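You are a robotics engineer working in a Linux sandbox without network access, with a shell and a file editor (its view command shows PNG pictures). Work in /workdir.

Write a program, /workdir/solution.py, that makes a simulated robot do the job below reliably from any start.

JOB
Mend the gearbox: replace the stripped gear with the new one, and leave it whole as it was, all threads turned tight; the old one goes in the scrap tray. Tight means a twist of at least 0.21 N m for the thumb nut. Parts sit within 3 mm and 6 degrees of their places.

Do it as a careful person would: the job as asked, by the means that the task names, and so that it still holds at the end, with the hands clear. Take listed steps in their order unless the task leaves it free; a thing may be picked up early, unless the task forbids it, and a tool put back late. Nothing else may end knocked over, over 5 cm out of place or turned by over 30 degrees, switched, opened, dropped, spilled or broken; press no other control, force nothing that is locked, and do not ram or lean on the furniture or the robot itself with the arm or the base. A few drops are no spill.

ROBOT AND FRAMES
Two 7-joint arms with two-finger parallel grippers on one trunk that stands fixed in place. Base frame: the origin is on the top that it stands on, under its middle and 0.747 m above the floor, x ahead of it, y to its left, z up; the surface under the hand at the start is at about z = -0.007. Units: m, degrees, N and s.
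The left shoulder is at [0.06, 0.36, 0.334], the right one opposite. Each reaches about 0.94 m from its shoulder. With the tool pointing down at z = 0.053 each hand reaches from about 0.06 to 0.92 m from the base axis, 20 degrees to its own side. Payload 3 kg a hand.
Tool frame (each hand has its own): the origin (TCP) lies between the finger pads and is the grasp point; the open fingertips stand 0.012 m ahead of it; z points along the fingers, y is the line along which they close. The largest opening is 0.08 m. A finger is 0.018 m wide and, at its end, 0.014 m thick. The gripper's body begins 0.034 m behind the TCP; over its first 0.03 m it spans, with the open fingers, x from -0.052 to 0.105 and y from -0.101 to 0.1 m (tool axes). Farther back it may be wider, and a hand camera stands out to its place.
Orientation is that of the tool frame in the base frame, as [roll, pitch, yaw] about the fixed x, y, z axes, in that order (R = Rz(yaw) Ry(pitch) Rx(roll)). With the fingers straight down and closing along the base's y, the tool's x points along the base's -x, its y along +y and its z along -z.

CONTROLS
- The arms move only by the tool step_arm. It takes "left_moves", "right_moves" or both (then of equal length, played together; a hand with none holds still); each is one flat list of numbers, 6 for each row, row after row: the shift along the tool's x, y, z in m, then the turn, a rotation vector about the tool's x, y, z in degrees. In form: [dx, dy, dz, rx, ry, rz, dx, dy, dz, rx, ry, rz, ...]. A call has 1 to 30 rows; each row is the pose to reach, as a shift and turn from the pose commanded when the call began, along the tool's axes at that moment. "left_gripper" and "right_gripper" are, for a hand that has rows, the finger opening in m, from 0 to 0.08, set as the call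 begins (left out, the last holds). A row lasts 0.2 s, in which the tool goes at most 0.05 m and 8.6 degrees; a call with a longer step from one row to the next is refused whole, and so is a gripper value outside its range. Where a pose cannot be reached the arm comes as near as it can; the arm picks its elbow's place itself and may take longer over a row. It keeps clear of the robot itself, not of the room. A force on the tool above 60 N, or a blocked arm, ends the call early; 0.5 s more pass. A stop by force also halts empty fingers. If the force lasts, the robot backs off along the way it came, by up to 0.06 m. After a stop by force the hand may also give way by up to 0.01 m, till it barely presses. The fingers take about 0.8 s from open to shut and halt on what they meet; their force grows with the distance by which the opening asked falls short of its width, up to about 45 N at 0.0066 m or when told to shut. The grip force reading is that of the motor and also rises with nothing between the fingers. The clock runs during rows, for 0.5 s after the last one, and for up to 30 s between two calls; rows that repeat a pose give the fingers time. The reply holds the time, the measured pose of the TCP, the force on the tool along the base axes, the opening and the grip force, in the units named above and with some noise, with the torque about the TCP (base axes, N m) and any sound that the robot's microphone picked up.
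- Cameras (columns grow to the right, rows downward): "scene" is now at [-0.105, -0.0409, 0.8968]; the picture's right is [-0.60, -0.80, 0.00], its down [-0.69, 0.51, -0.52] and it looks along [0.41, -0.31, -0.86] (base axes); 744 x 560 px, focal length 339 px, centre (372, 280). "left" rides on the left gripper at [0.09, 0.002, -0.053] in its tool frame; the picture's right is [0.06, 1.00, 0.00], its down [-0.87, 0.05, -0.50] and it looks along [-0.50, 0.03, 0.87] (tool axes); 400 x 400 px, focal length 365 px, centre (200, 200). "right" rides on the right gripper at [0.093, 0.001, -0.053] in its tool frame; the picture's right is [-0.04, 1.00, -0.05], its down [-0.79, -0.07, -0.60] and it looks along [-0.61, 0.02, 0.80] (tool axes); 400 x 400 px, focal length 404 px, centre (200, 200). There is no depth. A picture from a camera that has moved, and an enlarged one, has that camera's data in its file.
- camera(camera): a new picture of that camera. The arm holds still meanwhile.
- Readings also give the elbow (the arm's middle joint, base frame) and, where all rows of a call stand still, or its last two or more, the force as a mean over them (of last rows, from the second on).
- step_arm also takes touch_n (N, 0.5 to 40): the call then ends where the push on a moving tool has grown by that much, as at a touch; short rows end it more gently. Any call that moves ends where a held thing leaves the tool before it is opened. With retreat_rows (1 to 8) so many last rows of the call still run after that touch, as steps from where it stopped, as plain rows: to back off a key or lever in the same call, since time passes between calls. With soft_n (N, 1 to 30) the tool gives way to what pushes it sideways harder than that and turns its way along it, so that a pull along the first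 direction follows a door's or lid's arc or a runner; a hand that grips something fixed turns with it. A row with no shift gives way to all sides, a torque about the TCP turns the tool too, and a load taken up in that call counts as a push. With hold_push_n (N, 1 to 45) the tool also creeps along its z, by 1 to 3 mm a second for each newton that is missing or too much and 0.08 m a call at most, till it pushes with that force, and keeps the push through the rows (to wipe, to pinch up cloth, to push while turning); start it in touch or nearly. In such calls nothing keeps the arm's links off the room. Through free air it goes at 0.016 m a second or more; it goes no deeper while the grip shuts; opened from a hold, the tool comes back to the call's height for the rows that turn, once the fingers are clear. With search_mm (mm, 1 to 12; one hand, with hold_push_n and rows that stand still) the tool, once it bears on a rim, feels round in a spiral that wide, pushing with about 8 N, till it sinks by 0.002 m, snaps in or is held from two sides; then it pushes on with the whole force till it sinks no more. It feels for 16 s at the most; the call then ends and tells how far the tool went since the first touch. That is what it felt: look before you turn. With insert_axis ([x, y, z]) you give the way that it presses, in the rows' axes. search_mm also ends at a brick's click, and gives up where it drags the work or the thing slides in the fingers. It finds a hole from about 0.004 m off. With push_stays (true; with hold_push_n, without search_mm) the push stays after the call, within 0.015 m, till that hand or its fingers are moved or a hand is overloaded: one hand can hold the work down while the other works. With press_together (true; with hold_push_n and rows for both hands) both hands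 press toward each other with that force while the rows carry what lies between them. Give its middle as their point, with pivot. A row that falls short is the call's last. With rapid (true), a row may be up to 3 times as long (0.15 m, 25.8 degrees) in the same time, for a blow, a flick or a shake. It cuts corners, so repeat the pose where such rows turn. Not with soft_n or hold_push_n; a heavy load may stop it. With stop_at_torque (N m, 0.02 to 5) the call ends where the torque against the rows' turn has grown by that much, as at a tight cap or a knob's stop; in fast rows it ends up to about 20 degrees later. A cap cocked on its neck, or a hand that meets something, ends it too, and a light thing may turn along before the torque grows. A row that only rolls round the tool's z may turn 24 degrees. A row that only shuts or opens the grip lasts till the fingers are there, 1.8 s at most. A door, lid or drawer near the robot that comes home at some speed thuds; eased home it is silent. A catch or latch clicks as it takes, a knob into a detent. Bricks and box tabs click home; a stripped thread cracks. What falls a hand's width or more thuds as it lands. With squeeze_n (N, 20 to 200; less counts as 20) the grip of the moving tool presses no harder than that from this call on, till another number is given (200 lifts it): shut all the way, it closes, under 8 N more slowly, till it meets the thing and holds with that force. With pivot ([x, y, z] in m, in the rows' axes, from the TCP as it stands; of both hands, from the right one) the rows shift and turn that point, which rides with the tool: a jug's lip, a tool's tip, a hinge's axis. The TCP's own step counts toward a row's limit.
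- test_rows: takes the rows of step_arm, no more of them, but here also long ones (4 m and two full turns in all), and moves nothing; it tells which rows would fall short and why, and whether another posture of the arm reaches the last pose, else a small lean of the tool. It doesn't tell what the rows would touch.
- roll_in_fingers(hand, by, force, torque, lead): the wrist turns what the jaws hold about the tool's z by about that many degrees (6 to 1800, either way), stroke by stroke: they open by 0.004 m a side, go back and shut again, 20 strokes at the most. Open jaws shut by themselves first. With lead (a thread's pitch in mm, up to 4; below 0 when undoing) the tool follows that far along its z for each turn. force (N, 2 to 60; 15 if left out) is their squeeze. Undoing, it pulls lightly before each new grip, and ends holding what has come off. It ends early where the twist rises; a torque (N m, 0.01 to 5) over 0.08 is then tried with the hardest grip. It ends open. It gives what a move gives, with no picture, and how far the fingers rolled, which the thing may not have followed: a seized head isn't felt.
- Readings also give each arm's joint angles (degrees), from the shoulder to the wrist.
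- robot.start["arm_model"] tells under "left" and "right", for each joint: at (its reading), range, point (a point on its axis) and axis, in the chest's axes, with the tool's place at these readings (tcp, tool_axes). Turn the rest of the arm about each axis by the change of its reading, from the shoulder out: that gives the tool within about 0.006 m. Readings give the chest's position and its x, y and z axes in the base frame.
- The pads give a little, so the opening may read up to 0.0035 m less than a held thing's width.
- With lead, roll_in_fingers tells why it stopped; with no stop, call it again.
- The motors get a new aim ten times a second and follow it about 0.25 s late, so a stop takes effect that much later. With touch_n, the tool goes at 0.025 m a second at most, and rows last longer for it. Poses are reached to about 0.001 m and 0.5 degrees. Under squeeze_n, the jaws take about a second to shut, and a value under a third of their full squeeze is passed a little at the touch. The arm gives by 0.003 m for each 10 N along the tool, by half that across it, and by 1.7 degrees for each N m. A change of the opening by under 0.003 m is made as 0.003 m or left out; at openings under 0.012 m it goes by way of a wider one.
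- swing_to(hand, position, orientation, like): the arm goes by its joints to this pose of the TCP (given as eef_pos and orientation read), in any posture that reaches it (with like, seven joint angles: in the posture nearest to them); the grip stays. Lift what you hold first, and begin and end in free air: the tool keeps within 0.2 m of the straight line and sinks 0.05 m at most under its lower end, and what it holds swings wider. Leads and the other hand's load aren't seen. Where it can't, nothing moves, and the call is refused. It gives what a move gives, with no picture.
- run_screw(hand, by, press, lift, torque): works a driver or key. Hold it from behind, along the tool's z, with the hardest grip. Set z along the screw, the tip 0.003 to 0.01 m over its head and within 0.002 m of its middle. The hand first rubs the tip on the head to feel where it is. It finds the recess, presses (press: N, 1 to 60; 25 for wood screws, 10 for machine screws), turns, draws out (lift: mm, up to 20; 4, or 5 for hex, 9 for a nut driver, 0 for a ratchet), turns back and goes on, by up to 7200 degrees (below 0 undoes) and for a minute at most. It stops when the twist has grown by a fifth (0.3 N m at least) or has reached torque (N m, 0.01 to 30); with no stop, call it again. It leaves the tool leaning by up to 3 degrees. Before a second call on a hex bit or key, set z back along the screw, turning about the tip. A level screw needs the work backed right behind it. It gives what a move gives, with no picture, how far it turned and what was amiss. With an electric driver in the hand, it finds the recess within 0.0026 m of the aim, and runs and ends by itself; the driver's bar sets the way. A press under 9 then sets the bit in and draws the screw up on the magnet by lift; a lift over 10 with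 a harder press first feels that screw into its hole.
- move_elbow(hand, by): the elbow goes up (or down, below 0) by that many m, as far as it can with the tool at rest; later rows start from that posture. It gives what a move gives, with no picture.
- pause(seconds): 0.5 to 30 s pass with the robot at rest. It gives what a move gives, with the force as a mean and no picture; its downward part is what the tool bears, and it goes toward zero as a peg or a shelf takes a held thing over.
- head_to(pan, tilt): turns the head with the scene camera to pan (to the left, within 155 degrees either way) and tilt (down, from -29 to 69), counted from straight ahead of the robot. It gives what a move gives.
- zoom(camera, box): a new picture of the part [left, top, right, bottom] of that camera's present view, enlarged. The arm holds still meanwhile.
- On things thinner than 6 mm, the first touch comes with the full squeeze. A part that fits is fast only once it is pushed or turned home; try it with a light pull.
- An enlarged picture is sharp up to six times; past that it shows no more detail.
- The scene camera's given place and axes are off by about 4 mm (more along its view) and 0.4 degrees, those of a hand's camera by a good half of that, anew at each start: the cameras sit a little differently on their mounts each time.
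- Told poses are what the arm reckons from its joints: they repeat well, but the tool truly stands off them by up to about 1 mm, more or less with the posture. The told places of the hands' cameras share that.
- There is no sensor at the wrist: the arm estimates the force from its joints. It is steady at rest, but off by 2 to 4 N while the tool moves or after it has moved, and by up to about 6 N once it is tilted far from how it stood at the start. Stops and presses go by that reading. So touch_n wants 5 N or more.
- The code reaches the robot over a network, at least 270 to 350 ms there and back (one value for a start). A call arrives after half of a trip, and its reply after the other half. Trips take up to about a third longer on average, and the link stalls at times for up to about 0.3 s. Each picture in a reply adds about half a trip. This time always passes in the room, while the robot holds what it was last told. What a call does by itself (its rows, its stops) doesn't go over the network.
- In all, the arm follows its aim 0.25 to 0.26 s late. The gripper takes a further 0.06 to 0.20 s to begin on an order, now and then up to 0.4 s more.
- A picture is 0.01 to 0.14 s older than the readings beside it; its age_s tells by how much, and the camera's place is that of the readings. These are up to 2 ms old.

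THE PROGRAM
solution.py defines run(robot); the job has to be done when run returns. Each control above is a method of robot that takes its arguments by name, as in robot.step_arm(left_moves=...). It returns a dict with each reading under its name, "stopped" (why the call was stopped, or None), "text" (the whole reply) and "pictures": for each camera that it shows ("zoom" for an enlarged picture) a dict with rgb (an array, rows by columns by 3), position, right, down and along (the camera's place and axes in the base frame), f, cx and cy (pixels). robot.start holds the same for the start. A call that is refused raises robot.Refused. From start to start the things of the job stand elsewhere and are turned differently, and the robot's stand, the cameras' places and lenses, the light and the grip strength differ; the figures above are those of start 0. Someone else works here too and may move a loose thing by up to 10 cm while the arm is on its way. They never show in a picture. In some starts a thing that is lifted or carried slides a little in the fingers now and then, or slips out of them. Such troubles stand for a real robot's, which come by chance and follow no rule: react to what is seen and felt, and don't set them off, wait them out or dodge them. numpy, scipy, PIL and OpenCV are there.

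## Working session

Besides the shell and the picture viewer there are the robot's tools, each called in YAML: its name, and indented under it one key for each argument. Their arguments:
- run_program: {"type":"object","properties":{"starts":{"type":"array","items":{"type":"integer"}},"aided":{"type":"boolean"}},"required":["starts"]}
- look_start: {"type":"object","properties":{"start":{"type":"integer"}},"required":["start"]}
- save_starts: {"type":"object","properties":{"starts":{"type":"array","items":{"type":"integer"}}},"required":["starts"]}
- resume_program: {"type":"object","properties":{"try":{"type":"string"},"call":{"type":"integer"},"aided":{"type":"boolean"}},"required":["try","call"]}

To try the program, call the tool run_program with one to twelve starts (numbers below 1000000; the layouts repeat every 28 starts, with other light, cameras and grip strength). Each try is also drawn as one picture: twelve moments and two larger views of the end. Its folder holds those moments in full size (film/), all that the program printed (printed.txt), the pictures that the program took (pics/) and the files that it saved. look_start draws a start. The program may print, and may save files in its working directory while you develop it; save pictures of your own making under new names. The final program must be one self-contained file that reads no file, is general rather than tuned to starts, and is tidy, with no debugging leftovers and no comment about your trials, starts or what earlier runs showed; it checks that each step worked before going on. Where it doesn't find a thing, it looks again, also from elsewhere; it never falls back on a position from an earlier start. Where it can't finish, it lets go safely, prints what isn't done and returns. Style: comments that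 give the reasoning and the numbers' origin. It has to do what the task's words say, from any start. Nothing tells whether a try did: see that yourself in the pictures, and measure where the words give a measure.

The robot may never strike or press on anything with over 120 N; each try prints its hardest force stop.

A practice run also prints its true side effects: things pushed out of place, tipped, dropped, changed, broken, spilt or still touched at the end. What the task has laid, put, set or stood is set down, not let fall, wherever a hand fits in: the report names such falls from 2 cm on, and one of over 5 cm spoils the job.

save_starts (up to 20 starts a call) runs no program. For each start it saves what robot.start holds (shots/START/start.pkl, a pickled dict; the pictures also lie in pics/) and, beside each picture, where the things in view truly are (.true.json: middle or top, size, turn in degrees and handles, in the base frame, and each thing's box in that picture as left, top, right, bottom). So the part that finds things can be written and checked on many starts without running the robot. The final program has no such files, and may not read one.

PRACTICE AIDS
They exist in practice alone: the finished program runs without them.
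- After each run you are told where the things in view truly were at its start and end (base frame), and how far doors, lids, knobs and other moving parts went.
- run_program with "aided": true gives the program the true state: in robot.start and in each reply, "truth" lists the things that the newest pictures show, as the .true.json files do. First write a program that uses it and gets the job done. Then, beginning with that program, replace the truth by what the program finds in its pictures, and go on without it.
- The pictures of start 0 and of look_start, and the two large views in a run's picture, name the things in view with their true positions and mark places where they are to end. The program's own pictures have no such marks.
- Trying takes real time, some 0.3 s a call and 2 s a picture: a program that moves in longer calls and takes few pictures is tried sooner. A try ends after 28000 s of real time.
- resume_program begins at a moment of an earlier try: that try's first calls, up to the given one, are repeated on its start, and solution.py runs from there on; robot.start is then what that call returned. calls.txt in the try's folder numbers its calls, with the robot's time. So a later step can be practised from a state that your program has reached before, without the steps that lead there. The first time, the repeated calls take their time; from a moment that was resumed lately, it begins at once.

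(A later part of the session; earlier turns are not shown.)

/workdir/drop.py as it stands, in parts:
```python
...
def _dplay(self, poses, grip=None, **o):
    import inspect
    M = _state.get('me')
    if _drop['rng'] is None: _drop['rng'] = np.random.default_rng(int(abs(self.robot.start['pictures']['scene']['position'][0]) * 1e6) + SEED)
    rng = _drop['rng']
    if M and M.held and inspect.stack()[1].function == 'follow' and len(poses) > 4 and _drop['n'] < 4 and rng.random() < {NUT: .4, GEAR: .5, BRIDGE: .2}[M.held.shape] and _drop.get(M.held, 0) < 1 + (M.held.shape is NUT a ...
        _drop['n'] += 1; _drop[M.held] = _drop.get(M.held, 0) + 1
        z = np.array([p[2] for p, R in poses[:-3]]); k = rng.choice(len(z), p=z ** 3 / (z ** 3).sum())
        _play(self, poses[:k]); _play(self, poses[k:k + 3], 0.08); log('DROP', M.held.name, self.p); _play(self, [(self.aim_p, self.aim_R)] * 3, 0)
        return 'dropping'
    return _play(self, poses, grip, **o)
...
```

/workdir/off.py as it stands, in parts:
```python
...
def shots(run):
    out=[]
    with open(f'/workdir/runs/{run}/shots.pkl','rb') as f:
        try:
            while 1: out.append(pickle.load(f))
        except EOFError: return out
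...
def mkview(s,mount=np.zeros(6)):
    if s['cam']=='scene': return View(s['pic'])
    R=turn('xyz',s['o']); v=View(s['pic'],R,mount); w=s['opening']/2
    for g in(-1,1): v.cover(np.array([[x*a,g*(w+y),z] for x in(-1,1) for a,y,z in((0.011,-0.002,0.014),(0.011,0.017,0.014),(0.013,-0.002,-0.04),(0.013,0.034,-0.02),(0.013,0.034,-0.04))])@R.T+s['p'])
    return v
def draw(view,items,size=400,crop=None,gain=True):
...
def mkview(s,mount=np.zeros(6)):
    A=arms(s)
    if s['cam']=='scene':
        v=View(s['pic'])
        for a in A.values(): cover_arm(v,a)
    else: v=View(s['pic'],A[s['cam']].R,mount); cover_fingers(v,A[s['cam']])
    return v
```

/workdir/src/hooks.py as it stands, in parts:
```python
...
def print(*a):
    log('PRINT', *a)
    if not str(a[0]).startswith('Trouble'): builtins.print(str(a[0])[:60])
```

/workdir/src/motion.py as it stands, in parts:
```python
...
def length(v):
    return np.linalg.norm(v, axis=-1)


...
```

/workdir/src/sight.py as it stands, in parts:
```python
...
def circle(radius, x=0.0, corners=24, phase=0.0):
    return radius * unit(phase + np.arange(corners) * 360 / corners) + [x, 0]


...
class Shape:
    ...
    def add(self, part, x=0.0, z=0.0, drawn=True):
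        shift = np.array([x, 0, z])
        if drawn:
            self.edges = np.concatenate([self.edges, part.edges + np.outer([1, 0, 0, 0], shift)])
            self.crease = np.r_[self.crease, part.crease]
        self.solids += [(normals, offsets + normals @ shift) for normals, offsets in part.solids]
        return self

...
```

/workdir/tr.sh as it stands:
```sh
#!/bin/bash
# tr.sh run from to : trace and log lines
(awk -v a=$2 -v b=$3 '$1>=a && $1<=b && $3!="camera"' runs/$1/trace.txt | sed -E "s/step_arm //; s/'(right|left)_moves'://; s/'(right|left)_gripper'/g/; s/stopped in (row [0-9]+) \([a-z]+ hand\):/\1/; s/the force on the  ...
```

run_program:
  starts: [60,61,62,63,64,65,67,68,69,70,72,73]
  aided: true

```text
start 60: the program ran to its end; ended at 1122 s after 582 calls; force stops 0; side effects: none; picture: runs/031_start60/film.png
truly, at the start (base frame, m): gearbox housing middle [0.289, 0.188, 0.042], turned -144.0 degrees; step gear middle [0.301, 0.196, 0.047], turned -144.0 degrees; new gear middle [0.253, -0.04, 0.007], turned 134.0 degrees; gear bridge middle [0.289, 0.188, 0.069], turned -144.0 degrees; thumb nut middle [0.349, 0.231, 0.084], turned 173.0 degrees; thumb nut middle [0.229, 0.144, 0.084], turned -161.0 degrees; stripped gear middle [0.272, 0.176, 0.052], turned -144.0 degrees; scrap tray top [0.179, -0.207, 0.0], turned 26.0 degrees; gearbox leaflet middle [0.534, 0.107, 0.127], turned -80.0 degrees
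truly, at the end (base frame, m): gearbox housing middle [0.289, 0.187, 0.042], turned -145.0 degrees; step gear middle [0.301, 0.196, 0.047], turned -148.0 degrees; new gear middle [0.272, 0.175, 0.052], turned 137.0 degrees; gear bridge middle [0.328, 0.121, 0.003], turned -134.0 degrees; thumb nut middle [0.354, 0.07, 0.004], turned -42.0 degrees; thumb nut middle [0.175, 0.04, 0.004], turned 7.0 degrees; stripped gear middle [0.186, -0.209, 0.011], turned -154.0 degrees; scrap tray top [0.179, -0.207, 0.0], turned 26.0 degrees
truly, parts that move: motor pinion turns from 0 (shut) to 360 (open) degrees: 0 at the start, 0 to 0.8 on the way, 0.8 at the end
Not done: fitting the bridge; putting the first nut on; putt

start 61: the program ran to its end; ended at 1664 s after 797 calls; force stops 0; side effects: drive worn was dropped, not set down; picture: runs/031_start61/film.png
truly, at the start (base frame, m): gearbox housing middle [0.377, -0.363, 0.041], turned -94.0 degrees; step gear middle [0.378, -0.348, 0.047], turned -94.0 degrees; gear bridge middle [0.377, -0.363, 0.07], turned -94.0 degrees; thumb nut middle [0.383, -0.285, 0.085], turned -94.0 degrees; thumb nut middle [0.371, -0.442, 0.086], turned -86.0 degrees; stripped gear middle [0.375, -0.385, 0.052], turned -94.0 degrees; scrap tray top [0.423, -0.655, -0.003], turned 161.0 degrees; scrap tray middle [0.423, -0.655, 0.007], turned 161.0 degrees; gearbox leaflet middle [0.647, -0.418, 0.133], turned -84.0 degrees; wheel motor middle [0.304, 0.221, 0.018], turned -85.0 degrees
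truly, at the end (base frame, m): gearbox housing middle [0.377, -0.363, 0.041], turned -94.0 degrees; step gear middle [0.378, -0.348, 0.047], turned -94.0 degrees; gear bridge middle [0.355, -0.201, -0.001], turned -32.0 degrees; thumb nut middle [0.446, -0.155, 0.001], turned -65.0 degrees; thumb nut middle [0.49, -0.546, 0.001], turned -17.0 degrees; stripped gear middle [0.542, -0.543, 0.007], turned -79.0 degrees; scrap tray top [0.423, -0.655, -0.003], turned 161.0 degrees
truly, parts that move: motor pinion turns from 0 (shut) to 360 (open) degrees: -0 at the start, -0 to -0 on the way, 0 at the end
Not done: putting the stripped gear in the tray; fitting the

start 62: the program ran to its end; ended at 2010 s after 1083 calls; force stops 0; side effects: none; picture: runs/031_start62/film.png
truly, at the start (base frame, m): gearbox housing middle [0.215, 0.199, 0.036], turned -70.0 degrees; step gear middle [0.21, 0.213, 0.041], turned -70.0 degrees; new gear middle [0.289, 0.029, 0.001], turned -4.0 degrees; gear bridge middle [0.215, 0.199, 0.063], turned -70.0 degrees; thumb nut middle [0.189, 0.268, 0.079], turned -116.0 degrees; thumb nut middle [0.241, 0.13, 0.079], turned 177.0 degrees; stripped gear middle [0.222, 0.18, 0.046], turned -70.0 degrees; scrap tray top [0.268, -0.11, -0.005], turned -30.0 degrees; gearbox leaflet middle [0.483, 0.274, 0.122], turned -73.0 degrees; scrap tray middle [0.268, -0.11, 0.005], turned -30.0 degrees
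truly, at the end (base frame, m): gearbox housing middle [0.213, 0.2, 0.036], turned -70.0 degrees; step gear middle [0.208, 0.214, 0.041], turned -69.0 degrees; new gear middle [0.22, 0.18, 0.046], turned 79.0 degrees; gear bridge middle [0.213, 0.199, 0.063], turned -70.0 degrees; thumb nut middle [0.188, 0.269, 0.077], turned -3.0 degrees; thumb nut middle [0.238, 0.131, 0.077], turned -107.0 degrees; stripped gear middle [0.264, -0.113, 0.005], turned -74.0 degrees; scrap tray top [0.267, -0.11, -0.005], turned -30.0 degrees
truly, parts that move: motor pinion turns from 0 (shut) to 360 (open) degrees: 0 at the start, 0 to 0 on the way, 0 at the end
The gearbox is mended.

start 63: the program ran to its end; ended at 2439 s after 1122 calls; force stops 0; side effects: none; picture: runs/031_start63/film.png
truly, at the start (base frame, m): gearbox housing middle [0.265, -0.357, 0.044], turned -155.0 degrees; step gear middle [0.279, -0.351, 0.049], turned -155.0 degrees; new gear middle [0.342, -0.505, 0.007], turned 144.0 degrees; gear bridge middle [0.265, -0.357, 0.072], turned -155.0 degrees; thumb nut middle [0.334, -0.325, 0.086], turned 80.0 degrees; stripped gear middle [0.246, -0.366, 0.054], turned -155.0 degrees; gearbox leaflet middle [0.583, -0.268, 0.121], turned -89.0 degrees
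truly, at the end (base frame, m): gearbox housing middle [0.264, -0.358, 0.044], turned -155.0 degrees; step gear middle [0.277, -0.351, 0.049], turned -155.0 degrees; new gear middle [0.245, -0.367, 0.054], turned 163.0 degrees; gear bridge middle [0.264, -0.357, 0.071], turned -155.0 degrees; thumb nut middle [0.332, -0.326, 0.085], turned 76.0 degrees; thumb nut middle [0.195, -0.389, 0.085], turned 72.0 degrees; stripped gear middle [0.355, -0.623, 0.011], turned 178.0 degrees; scrap tray top [0.363, -0.631, 0.001], turned -85.0 degrees
truly, parts that move: motor pinion turns from 0 (shut) to 360 (open) degrees: 0 at the start, 0 to 0 on the way, -0 at the end
The gearbox is mended.

start 64: the program ran to its end; ended at 1928 s after 986 calls; force stops 0; side effects: drive worn was dropped, not set down; picture: runs/031_start64/film.png
truly, at the start (base frame, m): gearbox housing middle [0.318, -0.329, 0.043], turned -84.0 degrees; step gear middle [0.317, -0.314, 0.048], turned -84.0 degrees; new gear middle [0.282, -0.551, 0.007], turned -152.0 degrees; gear bridge middle [0.318, -0.329, 0.07], turned -84.0 degrees; thumb nut middle [0.31, -0.255, 0.085], turned 145.0 degrees; thumb nut middle [0.326, -0.404, 0.085], turned 127.0 degrees; stripped gear middle [0.321, -0.35, 0.053], turned -84.0 degrees; gearbox leaflet middle [0.586, -0.493, 0.136], turned -85.0 degrees; scrap tray middle [0.332, -0.692, 0.01], turned -55.0 degrees; control board middle [0.288, 0.116, 0.007], turned -87.0 degrees
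truly, at the end (base frame, m): gearbox housing middle [0.319, -0.332, 0.043], turned -85.0 degrees; step gear middle [0.318, -0.317, 0.048], turned -85.0 degrees; new gear middle [0.321, -0.353, 0.053], turned -70.0 degrees; gear bridge middle [0.32, -0.333, 0.07], turned -85.0 degrees; thumb nut middle [0.312, -0.257, 0.084], turned -79.0 degrees; thumb nut middle [0.326, -0.407, 0.084], turned -177.0 degrees; stripped gear middle [0.334, -0.694, 0.01], turned 170.0 degrees; scrap tray top [0.332, -0.692, 0.0], turned -55.0 degrees
truly, parts that move: motor pinion turns from 0 (shut) to 360 (open) degrees: 0 at the start, 0 to 0 on the way, 0 at the end
The gearbox is mended.

start 65: the program ran to its end; ended at 1713 s after 856 calls; force stops 0; side effects: none; picture: runs/031_start65/film.png
truly, at the start (base frame, m): gearbox housing middle [0.45, -0.339, 0.041], turned -104.0 degrees; step gear middle [0.454, -0.324, 0.046], turned -104.0 degrees; new gear middle [0.327, -0.538, 0.004], turned 104.0 degrees; gear bridge middle [0.45, -0.339, 0.069], turned -104.0 degrees; thumb nut middle [0.469, -0.264, 0.084], turned 173.0 degrees; thumb nut middle [0.432, -0.414, 0.084], turned -176.0 degrees; stripped gear middle [0.445, -0.36, 0.051], turned -104.0 degrees; scrap tray top [0.503, -0.549, -0.003], turned -79.0 degrees; gearbox leaflet middle [0.63, -0.18, 0.126], turned -80.0 degrees; scrap tray middle [0.503, -0.549, 0.007], turned -79.0 degrees; motor pinion middle [0.462, -0.292, 0.035], turned to 0.0 degrees (shut 0.0, open 360.0)
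truly, at the end (base frame, m): gearbox housing middle [0.451, -0.339, 0.041], turned -105.0 degrees; step gear middle [0.455, -0.323, 0.046], turned -107.0 degrees; new gear middle [0.445, -0.359, 0.051], turned 176.0 degrees; gear bridge middle [0.45, -0.338, 0.069], turned -105.0 degrees; thumb nut middle [0.47, -0.264, 0.083], turned 140.0 degrees; thumb nut middle [0.431, -0.413, 0.083], turned 24.0 degrees; stripped gear middle [0.502, -0.549, 0.008], turned -163.0 degrees; scrap tray top [0.503, -0.549, -0.003], turned -79.0 degrees
truly, parts that move: motor pinion turns from 0 (shut) to 360 (open) degrees: 0 at the start, 0 to 0 on the way, 0 at the end
The gearbox is mended.

start 67: the program ran to its end; ended at 1806 s after 891 calls; force stops 0; side effects: none; picture: runs/031_start67/film.png
truly, at the start (base frame, m): gearbox housing middle [0.418, -0.32, 0.043], turned -96.0 degrees; step gear middle [0.419, -0.306, 0.048], turned -96.0 degrees; new gear middle [0.422, -0.649, 0.009], turned 94.0 degrees; gear bridge middle [0.418, -0.32, 0.069], turned -96.0 degrees; thumb nut middle [0.425, -0.25, 0.082], turned -96.0 degrees; thumb nut middle [0.411, -0.391, 0.085], turned -76.0 degrees; stripped gear middle [0.416, -0.34, 0.052], turned -96.0 degrees; scrap tray top [0.315, -0.654, 0.003], turned 16.0 degrees; wheel motor middle [0.345, 0.183, 0.025], turned -86.0 degrees; gearbox leaflet middle [0.644, -0.462, 0.134], turned -84.0 degrees; control board middle [0.245, 0.094, 0.01], turned -84.0 degrees; motor clip middle [0.231, 0.172, 0.012], turned -49.0 degrees; scrap tray middle [0.315, -0.654, 0.013], turned 16.0 degrees; junior robot leaflet middle [0.571, 0.375, 0.134], turned -96.0 degrees
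truly, at the end (base frame, m): gearbox housing middle [0.418, -0.322, 0.043], turned -96.0 degrees; step gear middle [0.42, -0.308, 0.048], turned -96.0 degrees; new gear middle [0.417, -0.341, 0.052], turned -180.0 degrees; gear bridge middle [0.419, -0.322, 0.069], turned -96.0 degrees; thumb nut middle [0.426, -0.251, 0.082], turned 4.0 degrees; thumb nut middle [0.411, -0.392, 0.082], turned -43.0 degrees; stripped gear middle [0.316, -0.65, 0.013], turned 152.0 degrees; scrap tray top [0.315, -0.654, 0.003], turned 16.0 degrees
truly, parts that move: motor pinion turns from 0 (shut) to 360 (open) degrees: 0 at the start, 0 to 0 on the way, -0 at the end
The gearbox is mended.

start 68: the program ran to its end; ended at 1316 s after 542 calls; force stops 0; side effects: none; picture: runs/031_start68/film.png
truly, at the start (base frame, m): gearbox housing middle [0.34, -0.29, 0.045], turned -99.0 degrees; step gear middle [0.343, -0.273, 0.051], turned -99.0 degrees; new gear middle [0.275, -0.671, 0.006], turned -42.0 degrees; gear bridge middle [0.34, -0.29, 0.075], turned -99.0 degrees; thumb nut middle [0.353, -0.209, 0.093], turned -170.0 degrees; thumb nut middle [0.328, -0.371, 0.09], turned -99.0 degrees; stripped gear middle [0.337, -0.312, 0.056], turned -99.0 degrees; gearbox leaflet middle [0.547, -0.414, 0.134], turned -88.0 degrees; scrap tray middle [0.259, -0.514, 0.009], turned -9.0 degrees; motor pinion middle [0.348, -0.239, 0.039], turned to 0.0 degrees (shut 0.0, open 360.0); wheel motor middle [0.316, 0.216, 0.02], turned -91.0 degrees
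truly, at the end (base frame, m): gearbox housing middle [0.34, -0.29, 0.045], turned -99.0 degrees; step gear middle [0.342, -0.273, 0.051], turned -98.0 degrees; new gear middle [0.275, -0.671, 0.006], turned -42.0 degrees; gear bridge middle [0.34, -0.29, 0.075], turned -99.0 degrees; thumb nut middle [0.529, -0.179, 0.005], turned -94.0 degrees; thumb nut middle [0.327, -0.37, 0.09], turned -101.0 degrees; stripped gear middle [0.336, -0.312, 0.056], turned -99.0 degrees; scrap tray top [0.259, -0.514, -0.001], turned -9.0 degrees
truly, parts that move: motor pinion turns from 0 (shut) to 360 (open) degrees: 0 at the start, 0 to 0 on the way, 0 at the end
Not done: taking the first nut off; taking the second nut of

start 69: the program ran to its end; ended at 1740 s after 567 calls; force stops 0; side effects: none; picture: runs/031_start69/film.png
truly, at the start (base frame, m): gearbox housing middle [0.281, -0.274, 0.045], turned -50.0 degrees; step gear middle [0.271, -0.262, 0.05], turned -50.0 degrees; new gear middle [0.411, -0.208, 0.007], turned -179.0 degrees; gear bridge middle [0.281, -0.274, 0.074], turned -50.0 degrees; thumb nut middle [0.23, -0.213, 0.089], turned -50.0 degrees; thumb nut middle [0.332, -0.336, 0.089], turned -50.0 degrees; stripped gear middle [0.295, -0.291, 0.055], turned -50.0 degrees; gearbox leaflet middle [0.592, -0.14, 0.137], turned -92.0 degrees; scrap tray middle [0.29, -0.488, 0.011], turned -106.0 degrees
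truly, at the end (base frame, m): gearbox housing middle [0.282, -0.273, 0.045], turned -51.0 degrees; step gear middle [0.272, -0.261, 0.05], turned -51.0 degrees; new gear middle [0.411, -0.208, 0.007], turned -179.0 degrees; gear bridge middle [0.282, -0.273, 0.074], turned -51.0 degrees; thumb nut middle [0.401, -0.605, 0.004], turned -44.0 degrees; thumb nut middle [0.232, -0.409, 0.01], turned 138.0 degrees; stripped gear middle [0.296, -0.29, 0.055], turned -51.0 degrees; scrap tray top [0.29, -0.49, 0.0], turned -105.0 degrees
truly, parts that move: motor pinion turns from 0 (shut) to 360 (open) degrees: -0 at the start, -0 to -0 on the way, -0 at the end
Not done: taking the second nut off; taking the bridge off;

start 70: the program ran to its end; ended at 2029 s after 1001 calls; force stops 0; side effects: drive worn was dropped, not set down; picture: runs/031_start70/film.png
truly, at the start (base frame, m): gearbox housing middle [0.222, -0.203, 0.045], turned -49.0 degrees; step gear middle [0.211, -0.19, 0.05], turned -49.0 degrees; gear bridge middle [0.222, -0.203, 0.075], turned -49.0 degrees; thumb nut middle [0.169, -0.141, 0.092], turned -31.0 degrees; thumb nut middle [0.276, -0.265, 0.092], turned 118.0 degrees; stripped gear middle [0.237, -0.22, 0.056], turned -49.0 degrees; gearbox leaflet middle [0.534, -0.405, 0.132], turned -96.0 degrees
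truly, at the end (base frame, m): gearbox housing middle [0.214, -0.033, 0.045], turned -52.0 degrees; step gear middle [0.204, -0.019, 0.05], turned -52.0 degrees; new gear middle [0.229, -0.05, 0.056], turned -149.0 degrees; gear bridge middle [0.214, -0.033, 0.075], turned -52.0 degrees; thumb nut middle [0.164, 0.032, 0.09], turned 173.0 degrees; thumb nut middle [0.291, -0.068, 0.042], turned 76.0 degrees
truly, parts that move: motor pinion turns from 0 (shut) to 360 (open) degrees: 0 at the start, 0 to 0 on the way, -0 at the end
Not done: putting the second nut on; leaving the gearbox in

start 72: the program ran to its end; ended at 2016 s after 644 calls; force stops 0; side effects: none; picture: runs/031_start72/film.png
truly, at the start (base frame, m): gearbox housing middle [0.38, -0.318, 0.04], turned -63.0 degrees; step gear middle [0.373, -0.305, 0.045], turned -63.0 degrees; new gear middle [0.451, -0.562, 0.005], turned 11.0 degrees; gear bridge middle [0.38, -0.318, 0.067], turned -63.0 degrees; thumb nut middle [0.346, -0.253, 0.08], turned -63.0 degrees; thumb nut middle [0.413, -0.383, 0.081], turned -157.0 degrees; stripped gear middle [0.389, -0.336, 0.049], turned -63.0 degrees; scrap tray top [0.46, -0.697, -0.001], turned -77.0 degrees; gearbox leaflet middle [0.59, -0.3, 0.133], turned -84.0 degrees; scrap tray middle [0.46, -0.697, 0.009], turned -77.0 degrees
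truly, at the end (base frame, m): gearbox housing middle [0.379, -0.317, 0.04], turned -62.0 degrees; step gear middle [0.372, -0.304, 0.045], turned -62.0 degrees; new gear middle [0.451, -0.562, 0.005], turned 11.0 degrees; gear bridge middle [0.379, -0.317, 0.067], turned -62.0 degrees; thumb nut middle [0.356, -0.141, 0.002], turned -58.0 degrees; thumb nut middle [0.414, -0.381, 0.087], turned 22.0 degrees; stripped gear middle [0.389, -0.335, 0.049], turned -62.0 degrees; scrap tray top [0.46, -0.697, -0.001], turned -77.0 degrees
truly, parts that move: motor pinion turns from 0 (shut) to 360 (open) degrees: 0 at the start, 0 to 0 on the way, 0 at the end
Not done: taking the second nut off; taking the bridge off;

start 73: the program ran to its end; ended at 2617 s after 1103 calls; force stops 0; side effects: none; picture: runs/031_start73/film.png
truly, at the start (base frame, m): gearbox housing middle [0.169, -0.165, 0.041], turned -47.0 degrees; step gear middle [0.159, -0.154, 0.046], turned -47.0 degrees; new gear middle [0.338, -0.241, 0.006], turned 177.0 degrees; gear bridge middle [0.169, -0.165, 0.068], turned -47.0 degrees; thumb nut middle [0.119, -0.112, 0.082], turned 75.0 degrees; thumb nut middle [0.22, -0.218, 0.084], turned -72.0 degrees; stripped gear middle [0.183, -0.18, 0.051], turned -47.0 degrees; scrap tray top [0.346, -0.371, 0.0], turned -71.0 degrees; gearbox leaflet middle [0.551, 0.007, 0.133], turned -89.0 degrees; scrap tray middle [0.346, -0.371, 0.01], turned -71.0 degrees
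truly, at the end (base frame, m): gearbox housing middle [0.169, -0.164, 0.041], turned -47.0 degrees; step gear middle [0.159, -0.153, 0.046], turned -46.0 degrees; new gear middle [0.336, -0.24, 0.006], turned 173.0 degrees; gear bridge middle [0.309, 0.101, 0.002], turned 152.0 degrees; thumb nut middle [0.202, 0.071, 0.004], turned -130.0 degrees; thumb nut middle [0.355, 0.011, 0.004], turned 118.0 degrees; stripped gear middle [0.471, -0.276, 0.009], turned -104.0 degrees; scrap tray top [0.346, -0.372, 0.0], turned -72.0 degrees
truly, parts that move: motor pinion turns from 0 (shut) to 360 (open) degrees: 0 at the start, 0 to 0 on the way, 0 at the end
Not done: putting the stripped gear in the tray; fitting the
```

```bash
cd /workdir && python3 sm.py 031 13 | cut -c1-125 | sed -E 's/ t[0-9]+ / /; s/ yaw[-0-9.]+//; s/thumb //; s/confirm/c/'
```

```text
== 031_start60 f0 w0 p5 
   229 DROP bridge [0.3013,0.1677,0.1258]
   240 height_on_seat sits None 0.13 bridge T(bridge [0.328,0.121,0.003] y-134.0 t0)
   254 c True 0.78 bridge err[0.0 0.4 0.4] lean0/0 z0
   254 fitting the bridge: there is no room to take the bridge
   328 fitting the bridge: there is no room to take the bridge
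   427 fitting the bridge: there is no room to take the bridge
   502 fitting the bridge: there is no room to take the bridge
   576 fitting the bridge: there is no room to take the bridge
   582 Not done: fitting the bridge; putting the first nut on; putting the second nut on; leaving the gearbox in its 
== 031_start61 f0 w0 p4 
   161 DROP nut [0.4029,-0.2149,0.0969]
   179 c True 0.68 nut err[0.3 0.0 0.0] lean0/0 z0
   179 taking the first nut off: there is no room to take the nut
   204 REFUSED swing_to it found no way there; nothing moved
   213 REFUSED swing_to it found no way there; nothing moved
   311 DROP stripped gear [0.4048,-0.5112,0.1378]
   347 c True 0.66 stripped gear err[0.1 0.1 0.3] lean143/143 z-0
   347 putting the stripped gear in the tray: there is no room to take the stripped gear
   480 putting the stripped gear in the tray: there is no room to take the stripped gear
   600 putting the stripped gear in the tray: there is no room to take the stripped gear
   683 putting the stripped gear in the tray: there is no room to take the stripped gear
   767 putting the stripped gear in the tray: there is no room to take the stripped gear
   795 Not done: putting the stripped gear in the tray; fitting the new gear; fitting the bridge; putting the first n
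== 031_start62 f0 w0 p6 (46)S 20 18 22 35 36 51 |30| S 1 (45)S 25 34 38 50 |30| N 60 56 |23| 49 67 |23| 
   66 DROP new gear [0.3611,-0.0056,0.0464]
   79 c True 0.82 new gear err[-0.8 0.8 0.1] lean0/0 z0
   319 DROP stripped gear [0.283,0.0029,0.1191]
   342 c True 0.62 stripped gear err[0.0 0.5 -1.2] lean0/0 z-2
   694 DROP nut [0.2603,0.0315,0.1221]
   706 height_on_seat sits None 0.24 nut T(thumb nut [0.285,0.001,0.08] y-1.0 t0)
   716 c True 0.42 nut err[85.7 -45.3 -81.3] lean180/0 z0
   740 c True 0.6 nut err[-0.1 0.8 0.4] lean0/0 z0
== 031_start63 f0 w0 p7 (21)S 23 34 42 18 28 |23| (4)S 4 ...S 2 (13)S 32 24 30 46 |30| 34 N 35 45 |23| N 41 39 38 |16| 
   157 DROP nut [0.4124,-0.2467,0.1311]
   180 c False 0.18 nut err[1.5 -6.5 -2.5] lean38/0 z81
   192 c False 0.09 nut err[-34.1 8.9 -49.0] lean38/0 z34
   216 c False 0.06 nut err[36.1 -10.3 -38.6] lean90/0 z34
   220 c False 0.05 nut err[11.2 -7.9 -45.7] lean0/0 z34
   220 taking the first nut off: the nut is nowhere to be seen
   235 c True 0.57 nut err[0.6 -0.8 -0.4] lean6/0 z86
   310 DROP nut [0.4233,-0.4652,0.1316]
   335 c False 0.13 nut err[8.7 -157.6 -75.9] lean90/0 z4
   343 c False 0.12 nut err[32.6 133.4 0.9] lean90/0 z81
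   352 c False 0.05 nut err[-38.6 -2.9 -45.6] lean90/0 z34
   376 c False 0.13 nut err[12.9 -232.0 -86.7] lean0/0 z0
== 031_start64 f2 w0 p6 .S 3 (4)S -1 .S -2 S 2 ...S 3 S 2 S 2 (8)S 3 S 2 ...o 59 75 |9| (4)S -3 (5)S -2 ..S -2 .S -3 S 10 .S 
   274 DROP stripped gear [0.3262,-0.6846,0.0979]
   311 c True 0.65 stripped gear err[1.3 -0.4 -0.5] lean0/0 z4
   343 c True 0.8 new gear err[1.3 -0.0 -0.3] lean0/0 z0
   413 DROP nut [0.3404,-0.1124,0.1294]
   426 height_on_seat sits None 0.23 nut T(thumb nut [0.338,-0.1,0.004] y-140.0 t0)
   446 c True 0.71 nut err[0.6 1.2 -0.3] lean0/0 z0
== 031_start65 f2 w0 p6 (31)S 15 34 23 57 |23| (30)o 1 S 13 24 54 35 |30| 21 62 |30| 50 57 |30| 
   250 c True 0.76 nut err[0.6 -0.3 0.6] lean0/0 z0
   250 putting the first nut on: there is no room to take the nut
   265 putting the first nut on: there is no room to take the nut
   299 DROP nut [0.4319,-0.1491,0.0437]
   342 c True 0.65 nut err[0.8 0.1 0.3] lean1/0 z-1
   369 DROP nut [0.4473,-0.2265,0.0801]
   387 c True 0.63 nut err[0.3 0.2 1.3] lean0/0 z0
== 031_start67 f0 w0 p5 (4)S -1 (5)S -7 (6)o 31 32 32 56 |30| (17)S 38 28 42 |30| 44 63 |30| 42 54 |30| 
   137 c False 0.07 nut err[43.5 153.0 -40.0] lean90/0 z32
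   143 c True 0.78 nut err[-0.2 -0.0 0.1] lean0/0 z0
   220 DROP bridge [0.4239,-0.2831,0.1252]
   246 c True 0.68 bridge err[0.3 -0.4 -0.2] lean180/0 z63
   246 taking the bridge off: the bridge lies on its back, and the hand can't turn it over
   294 DROP stripped gear [0.343,-0.6012,0.1146]
   327 c True 0.68 stripped gear err[-0.5 -0.0 0.1] lean0/0 z0
   570 DROP nut [0.4155,-0.4177,0.127]
   584 height_on_seat sits None 0.22 nut T(thumb nut [0.418,-0.427,0.007] y-126.0 t0)
   598 c True 0.66 nut err[-0.3 0.5 0.1] lean0/0 z0
   598 putting the second nut on: there is no room to take the nut
   632 DROP nut [0.4266,-0.4666,0.0487]
== 031_start68 f0 w0 p0 
   149 DROP nut [0.3681,0.0107,0.1346]
   178 c False 0.21 nut err[-50.3 226.8 -88.7] lean90/0 z0
   182 c False 0.19 nut err[-170.5 168.2 -95.9] lean0/0 z0
   188 c False 0.04 nut err[68.6 36.7 -92.3] lean38/0 z0
   206 c False 0.09 nut err[41.8 0.1 -79.7] lean90/0 z0
   206 taking the first nut off: the nut is nowhere to be seen
   241 c False 0.28 nut err[-30.2 378.3 -83.3] lean38/0 z0
   245 c False 0.16 nut err[-31.2 387.2 -79.7] lean90/0 z-0
   251 c True 0.49 nut err[0.6 -0.9 -4.3] lean5/174 z-3
   251 taking the first nut off: there is no room to take the nut
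   353 taking the first nut off: there is no room to take the nut
   429 taking the first nut off: there is no room to take the nut
   542 Not done: taking the first nut off; taking the second nut off; taking the bridge off; putting the stripped gea
== 031_start69 f0 w0 p1 
   212 DROP nut [0.5255,-0.5248,0.1354]
   245 c False 0.2 nut err[-88.0 67.8 8.2] lean38/0 z4
   259 taking the second nut off: the nut is nowhere to be seen
   300 c False 0.25 nut err[-87.2 71.4 3.9] lean0/0 z4
   312 c False 0.26 nut err[-17.7 -30.0 -48.2] lean90/0 z36
   318 c False 0.13 nut err[15.0 15.8 -56.1] lean0/0 z36
   322 taking the second nut off: the nut is nowhere to be seen
   388 c False 0.07 nut err[-87.8 67.7 8.0] lean38/0 z4
   398 c False 0.09 nut err[-66.0 130.1 -26.4] lean90/0 z58
   405 c False 0.11 nut err[-18.3 -29.5 -48.5] lean90/0 z36
   409 c False 0.15 nut err[14.5 16.0 -56.3] lean0/0 z36
   414 taking the second nut off: the nut is nowhere to be seen
   567 Not done: taking the second nut off; taking the bridge off; putting the stripped gear in the tray; fitting the
== 031_start70 f2 w0 p5 ..S 2 (4)S 3 (7)S -11 .S 3 ..S -2 (8)S 2 (4)S 3 S 17 46 67 |16| 
   168 DROP nut [0.1676,0.005,0.0644]
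   192 c True 0.7 nut err[0.4 0.1 0.9] lean0/0 z0
   287 DROP stripped gear [0.2156,-0.6187,0.0929]
   326 c True 0.75 stripped gear err[0.1 0.4 0.6] lean0/0 z4
   676 DROP nut [0.358,-0.1767,0.1376]
   692 height_on_seat sits None 0.21 nut T(thumb nut [0.369,-0.164,0.042] y79.0 t0)
   706 c True 0.74 nut err[-0.2 0.5 0.4] lean1/0 z38
   706 putting the second nut on: there is no room to take the nut
   743 DROP nut [0.318,-0.049,0.0904]
   794 c True 0.7 nut err[0.4 -0.0 0.6] lean1/0 z39
   800 putting the second nut on: there is no place where the hand can turn the nuts
   821 putting the second nut on: there is no room to take the nut
   1001 Not done: putting the second nut on; leaving the gearbox in its place, with its nuts tight
== 031_start72 f0 w0 p1 
   158 DROP nut [0.3788,-0.175,0.0843]
   181 c True 0.72 nut err[-0.2 0.5 -0.1] lean0/0 z0
   246 DROP nut [0.4061,-0.431,0.1248]
   281 c False 0.17 nut err[-3.3 -288.4 -76.9] lean38/0 z4
   288 c False 0.25 nut err[38.3 -170.1 -80.8] lean38/0 z0
   306 taking the second nut off: the nut is nowhere to be seen
   343 c False 0.14 nut err[-13.4 9.0 -31.9] lean0/0 z53
   355 c False 0.22 nut err[2.4 -309.4 -76.9] lean38/0 z4
   362 c False 0.21 nut err[44.3 -187.4 -80.8] lean38/0 z0
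   380 taking the second nut off: the nut is nowhere to be seen
   435 c False 0.15 nut err[3.4 5.4 -2.6] lean38/0 z78
   439 c False 0.12 nut err[-22.5 -19.9 -44.4] lean90/0 z33
   644 Not done: taking the second nut off; taking the bridge off; putting the stripped gear in the tray; fitting the
== 031_start73 f0 w0 p7 
   179 DROP nut [0.2006,0.0035,0.1041]
   206 c False 0.21 nut err[-24.5 -121.0 34.6] lean90/90 z33
   210 c False 0.18 nut err[-18.4 13.8 1.3] lean38/0 z78
   224 c False 0.25 nut err[15.9 -85.8 -76.6] lean38/0 z-0
   231 c False 0.19 nut err[-42.6 26.0 -43.7] lean38/0 z33
   233 taking the first nut off: the nut is nowhere to be seen
   250 c False 0.16 nut err[-2.0 -109.4 34.6] lean90/90 z33
   254 c False 0.18 nut err[-23.6 -111.1 31.3] lean38/90 z33
   272 c False 0.29 nut err[15.8 -85.7 -76.6] lean38/0 z-0
   280 c False 0.16 nut err[-11.8 16.1 -2.0] lean0/0 z78
   280 taking the first nut off: the nut is nowhere to be seen
   333 c True 0.52 nut err[0.5 0.3 0.6] lean89/90 z-1
   1102 Not done: putting the stripped gear in the tray; fitting the new gear; fitting the bridge; putting the first 
```

```bash
cd /workdir && cat > where.py <<'E'
from off import *
# where.py run:name:x,y ... : best pictures of a place
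ims=[]
for a in sys.argv[1:]:
    run,n0,p=a.split(':'); p=np.array(eval(p)); n0=eval(n0); n0=n0 if isinstance(n0,tuple) else (n0,1e9)
    S=[s for s in shots(run) if n0[0]<s['n']<n0[1] and s['cam']!='scene']; C=[]
    for s in S:
        c=s['pic']; l=np.array([c['right'],c['down'],c['along']])@(p-c['position']); px=c['f']*l[:2]/l[2]
        if l[2]>0 and abs(px).max()<170: C.append((l[2]+length(px)*.0003,s['n'],s,px+200))
    C.sort(key=lambda c:c[:2]); print(a,len(C),[c[1] for c in C[:8]])
    far=[c for c in C if c[0]>.25]
    for c in (C[:1]+far[:1]):
        s=c[2]; im=draw(mkview(s),[],300); cv2.circle(im,tuple(int(x*.75) for x in c[3]),int(9/c[0]),(0,255,0),1); cv2.putText(im,run[-2:]+' %d'%s['n'],(5,15),0,.5,(0,255,0)); ims.append(im)
        print('  ',[(t['name'],t['centre'],t.get('tilt')) for t in s['truth'] if 'centre' in t and length(t['centre']-p)<.01])
ims+=[ims[0]*0]*(-len(ims)%4)
cv2.imwrite('v/a.png',np.vstack([np.hstack(ims[i:i+4]) for i in range(0,len(ims),4)]))
E
python3 where.py 031_start60:240:.328,.121,.003 031_start61:320:.542,-.543,.007 031_start68:160:.529,-.179,.005 031_start69:215:.232,-.409,.01 031_start70:810:.291,-.068,.042 031_start72:250:.414,-.381,.087 031_start73:900:.471,-.276,.009; python3 sm.py 031_start73 40 | tail -n +14 | grep -v "confirm False" | cut -c1-120;  python3 sm.py 031_start63 40 | tail -n +14 | grep -v "confirm False" | cut -c1-120
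```

```text
031_start60:240:.328,.121,.003 49 [435, 244, 360, 510, 262, 254, 252, 427]
   [('gear bridge', [0.328, 0.121, 0.003], 0)]
   [('gear bridge', [0.328, 0.121, 0.003], 0)]
031_start61:320:.542,-.543,.007 46 [600, 480, 767, 683, 347, 340, 695, 365]
   [('stripped gear', [0.542, -0.543, 0.007], 143)]
   [('stripped gear', [0.542, -0.543, 0.007], 143)]
031_start68:160:.529,-.179,.005 35 [251, 429, 353, 505, 204, 257, 190, 249]
   [('thumb nut', [0.529, -0.179, 0.005], 174)]
   []
031_start69:215:.232,-.409,.01 11 [308, 400, 458, 253, 525, 555, 565, 347]
   []
   []
031_start70:810:.291,-.068,.042 29 [856, 821, 987, 936, 882, 838, 960, 908]
   [('thumb nut', [0.291, -0.068, 0.042], 0)]
   [('thumb nut', [0.291, -0.068, 0.042], 0)]
031_start72:250:.414,-.381,.087 43 [407, 390, 439, 399, 453, 341, 588, 455]
   []
   [('thumb nut', [0.419, -0.388, 0.087], 0)]
031_start73:900:.471,-.276,.009 4 [1061, 980, 906, 987]
   [('stripped gear', [0.471, -0.276, 0.009], 144)]
   [('stripped gear', [0.471, -0.276, 0.009], 144)]
   420 t1147 DROP bridge [0.3091,0.0575,0.0768]
   437 t1194 confirm True 0.6 thumb nut err[0.7 0.4 0.3] yaw-0.8 lean0/0 z0
   449 t1224 confirm True 0.77 bridge err[0.5 -0.1 0.3] yaw0.1 lean0/0 z0
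   449 t1224 taking the bridge off: there is no room to take the bridge
   578 t1481 DROP stripped gear [0.385,-0.2993,0.1157]
   610 t1578 confirm True 0.69 stripped gear err[0.1 -0.0 0.0] yaw-0.3 lean180/180 z-0
   611 t1585 REFUSED swing_to it found no way there; nothing moved
   640 t1662 confirm True 0.49 stripped gear err[-0.3 -0.5 -0.6] yaw0.2 lean180/180 z-1
   673 t1748 confirm True 0.55 stripped gear err[-0.3 -0.2 -0.7] yaw-0.1 lean180/180 z-1
   709 t1856 confirm True 0.75 stripped gear err[0.8 -0.5 -0.4] yaw5.4 lean144/144 z-1
   709 t1856 putting the stripped gear in the tray: there is no room to take the stripped gear
   790 t2010 putting the stripped gear in the tray: there is no room to take the stripped gear
   899 t2217 putting the stripped gear in the tray: there is no room to take the stripped gear
   980 t2371 putting the stripped gear in the tray: there is no room to take the stripped gear
   1061 t2524 putting the stripped gear in the tray: there is no room to take the stripped gear
   1102 t2616 Not done: putting the stripped gear in the tray; fitting the new gear; fitting the bridge; putting the fir
   378 t1074 taking the second nut off: the thumb nut is nowhere to be seen
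   413 t1164 confirm True 0.72 thumb nut err[0.7 -0.2 0.1] yaw0.7 lean3/0 z86
   487 t1308 confirm True 0.77 new gear err[0.2 -0.5 0.3] yaw-0.3 lean0/0 z0
   497 t1326 DROP new gear [0.4241,-0.4484,0.1226]
   531 t1399 confirm True 0.79 new gear err[0.5 -0.6 0.3] yaw-0.2 lean0/0 z0
   590 t1506 DROP thumb nut [0.4073,-0.1812,0.0803]
   610 t1554 confirm True 0.83 thumb nut err[0.7 -0.3 0.3] yaw1.1 lean0/0 z0
   964 t2163 leaving the gearbox in its place, with its nuts tight: the gearbox can't be led back
   975 t2181 leaving the gearbox in its place, with its nuts tight: the gearbox can't be led back
   988 t2202 leaving the gearbox in its place, with its nuts tight: the gearbox can't be led back
   1030 t2285 leaving the gearbox in its place, with its nuts tight: the gearbox can't be led back
   1044 t2307 leaving the gearbox in its place, with its nuts tight: the gearbox can't be led back
```

View /workdir/v/a.png

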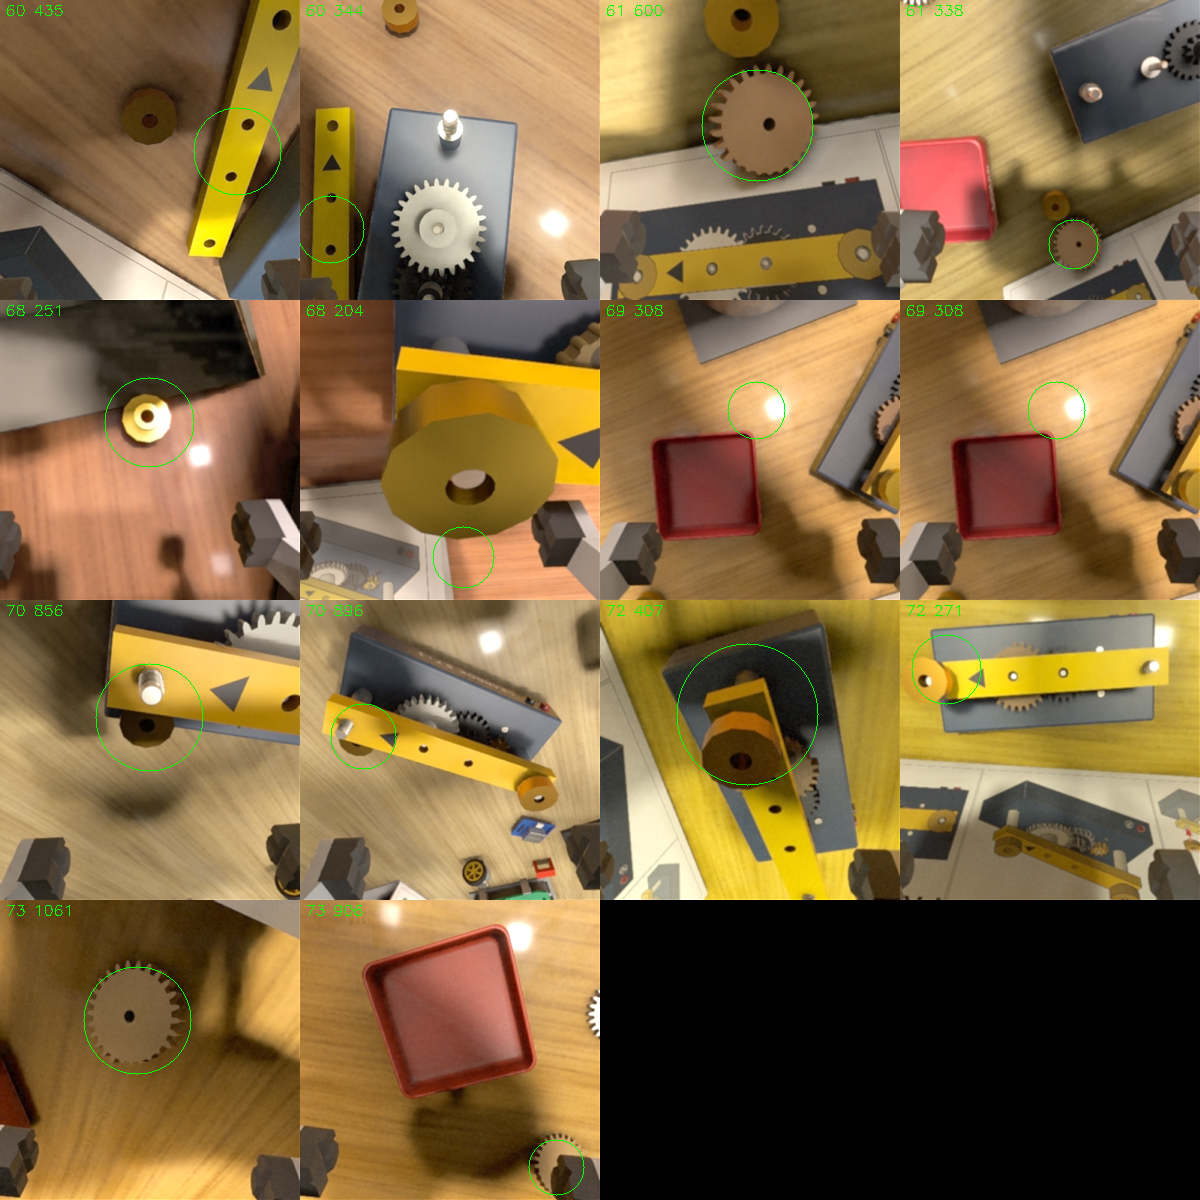

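```bash
cd /workdir && cat > t8.py <<'E'
from off import *
last=None
for s in shots(sys.argv[1]):
    if s['n']>int(sys.argv[2]):
        for t in s['truth']:
            if sys.argv[3] in t['name'] and 'centre' in t:
                k=(tuple(t['centre']),t['tilt']); last=last or set()
                if k not in last: last.add(k); print(s['n'],k,end='; ')
E
python3 t8.py 031_start69 200 "thumb nut" | cut -c1-900; echo; ./tr.sh 031_start73 610 710 200 | grep -v swing_to | grep -E "g:\.0[}]|g:.06|touch_n|set_down|see_hold|refine|confirm" | cut -c1-150 | head -30; ./tr.sh 031_start63 940 1060 200 | grep -E "^[0-9]+ t[0-9]" | grep -v "refine True" | cut -c1-130 | head -20
```

```text
209 ((0.401, -0.605, 0.004), 0); 209 ((0.497, -0.502, 0.1), 0); 211 ((0.497, -0.502, 0.106), 0); 219 ((0.497, -0.502, 0.096), 0); 282 ((0.336, -0.328, 0.096), 0); 555 ((0.232, -0.409, 0.01), 90); 

610 t1578 confirm True 0.69 stripped gear err[0.1 -0.0 0.0] yaw-0.3 lean180/180 z-0
611 1585.3 {(9,[.0349,-.0051,.0315,.6204,-44.7336,15.3084]),g:.065} [.3512,-.2813,.0667] [180,25.2,105.1] [-2.5,3.6,1.2] [-.27,-.39,-.08] .0647 .1 [12
612 t1585 refine True 0.56 stripped gear err[-0.1 0.8 0.0] yaw-0.3 lean180/180
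614 1590.0 {(8,[.0106,0,.0226,0,0,0]),'touch_n':9} [.3509,-.2805,.0218] [-179.9,25.1,105.2] [-3.5,4.6,0] [-.53,-.5,.01] .0647 .0 [114.3,52.7,-55.3,159
615 1592.0 {(1,[0,0,0,0,0,0]),g:.0} [.3508,-.2804,.0217] [-179.9,25.1,105.2] [-3.5,4.7,.1] [-.54,-.51,0] .0518 60.0 [114.2,52.7,-55.3,159.5,75.3,25.9,
616 t1592 take_hold  see_hold 0.45 stripped gear err[-0.3 0.8 0.0] yaw-0.3 lean180/180
622 t1603 refine True 0.62 tray err[-0.2 -0.2 0.1] yaw0.2 lean0/0
623 t1603 follow_slide  see_hold [-0,0,-0] stripped gear err[-0.6 0.3 0.7] yaw-6.5 lean135/135
630 1619.1 {(17,[-.0299,-.0001,.0216,0,0,0]),'touch_n':6} [.4748,-.3201,.0253] [-180,-54.3,125.5] [1.5,-.4,2] [-.06,.05,.26] .0518 60.0 [-9.6,35.8,.9,
631 1620.3 {(1,[0,0,0,0,0,0]),g:.064} [.4748,-.3201,.0253] [-180,-54.3,125.5] [1.6,-.4,1.4] [-.04,.06,.27] .0638 .0 [-9.6,35.8,.9,122.7,37.6,70.1,16.5
632 t1622 set_down True [0.475,-0.32,0.0268] 54 0
640 t1662 confirm True 0.49 stripped gear err[-0.3 -0.5 -0.6] yaw0.2 lean180/180 z-1
641 1669.1 {(15,[.0146,-.0058,.0284,-19.7215,-19.7255,-88.4102]),g:.065} [.4509,-.2907,.0659] [180,25.3,-154.8] [-2.4,1.3,.8] [-.14,-.44,-.09] .0647 .
647 t1676 refine True 0.56 stripped gear err[-0.2 -0.5 -0.6] yaw0.1 lean180/180
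649 1680.7 {(8,[.0106,-0,.0226,0,0,0]),'touch_n':9} [.4509,-.2903,.0207] [180,25.3,-154.9] [-2.7,.9,1.3] [-.32,-.36,-.11] .0647 .0 [-94.1,83.2,61.9,15
650 1682.4 {(1,[0,0,0,0,0,0]),g:.0} [.4509,-.2903,.0208] [180,25.3,-154.9] [-2.8,.9,1.4] [-.31,-.38,-.11] .049 59.5 [-94.1,83.2,61.9,153.4,-131.2,52.3
651 t1682 take_hold  see_hold 0.48 stripped gear err[0.7 -1.3 -0.6] yaw0.1 lean180/179
654 t1688 refine True 0.65 tray err[-0.5 -0.4 0.1] yaw0.2 lean0/0
655 t1688 follow_slide  see_hold [0.3,1.5,0.4] stripped gear err[-0.6 -0.2 -0.4] yaw6.6 lean135/135
662 1703.9 {(17,[-.0295,-.0001,.0218,0,0,0]),'touch_n':6} [.4753,-.3196,.024] [-179.9,-54.2,125.7] [2.5,.2,2.6] [.02,-.03,.4] .049 59.4 [-19.6,36.5,10
663 1705.1 {(1,[0,0,0,0,0,0]),g:.061} [.4752,-.3195,.024] [-179.9,-54.2,125.7] [2.3,.3,2.2] [.03,-.02,.39] .061 .1 [-19.6,36.5,10.8,123.2,32,66.9,20.4
664 t1707 set_down True [0.475,-0.32,0.0265] 54 0
673 t1748 confirm True 0.55 stripped gear err[-0.3 -0.2 -0.7] yaw-0.1 lean180/180 z-1
674 1756.3 {(25,[.0101,-.0035,-.092,56.5891,2.4719,-165.6981]),g:.065} [.4552,-.2926,.1866] [179.9,-37.8,-69.5] [-4.4,4.4,.9] [-.53,-.34,-.2] .065 .1 
676 t1759 refine True 0.68 stripped gear err[-0.0 -0.0 -0.7] yaw-0.1 lean180/180
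678 1763.8 {(8,[-.0202,0,.0148,0,0,0]),'touch_n':9} [.4508,-.2882,.0209] [179.9,-52.6,-.6] [-3.3,1.9,-.2] [-.11,-.55,-.14] .065 .1 [31.4,22.5,-14,155.
679 1765.9 {(1,[0,0,0,0,0,0]),g:.0} [.4508,-.2882,.0209] [179.8,-52.6,-1] [-4.1,2.4,-1.2] [-.19,-.73,-.18] .0515 59.7 [31.4,22.5,-13.9,155.9,-163.7,48
680 t1766 take_hold  see_hold 0.62 stripped gear err[1.0 -0.3 -0.7] yaw-0.1 lean180/179
684 t1776 refine True 0.61 tray err[-0.2 -0.4 0.1] yaw0.1 lean0/0
685 t1776 follow_slide  see_hold [0.5,0.4,-1.1] stripped gear err[1.4 0.1 0.9] yaw-4.1 lean139/148
940 t2127 swing False 0 0.46 -95 265.7
943 t2132 twist 0.32 2.5 [23] T(thumb nut [0.395,-0.39,0.085] y140.0 t0) -95
946 t2136 twist 0.24 2.5 [30] T(thumb nut [0.395,-0.39,0.085] y138.0 t0) -95
949 t2140 twist 0.3 2.5 [30] T(thumb nut [0.395,-0.39,0.085] y137.0 t0) -95
952 t2144 twist 0.46 2.5 [30] T(thumb nut [0.395,-0.39,0.085] y134.0 t0) -95
952 t2144 draw_tight True 30
953 t2144 swing False 0 0.51 -95 265.7
962 t2160 height_on_seat sits 0.0001 0.76 thumb nut T(thumb nut [0.395,-0.39,0.085] y134.0 t0)
964 t2163 walk 0.1992
964 t2163 PRINT Trouble in leaving the gearbox in its place, with its nuts tight: the gearbox can't be led back
975 t2181 walk 0.1992
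975 t2181 PRINT Trouble in leaving the gearbox in its place, with its nuts tight: the gearbox can't be led back
988 t2202 walk 0.1993
988 t2202 PRINT Trouble in leaving the gearbox in its place, with its nuts tight: the gearbox can't be led back
1015 t2245 measure_box gearbox err[-0.2 0.1 0.3] yaw0.4 lean0/0 0.9959 [0.189,0.09,0.094] [0.0025,0.0009,-0.0014,0.2253,0.0577,-0.
1030 t2285 walk 0.1991
1030 t2285 PRINT Trouble in leaving the gearbox in its place, with its nuts tight: the gearbox can't be led back
1044 t2307 walk 0.1992
1044 t2307 PRINT Trouble in leaving the gearbox in its place, with its nuts tight: the gearbox can't be led back
```

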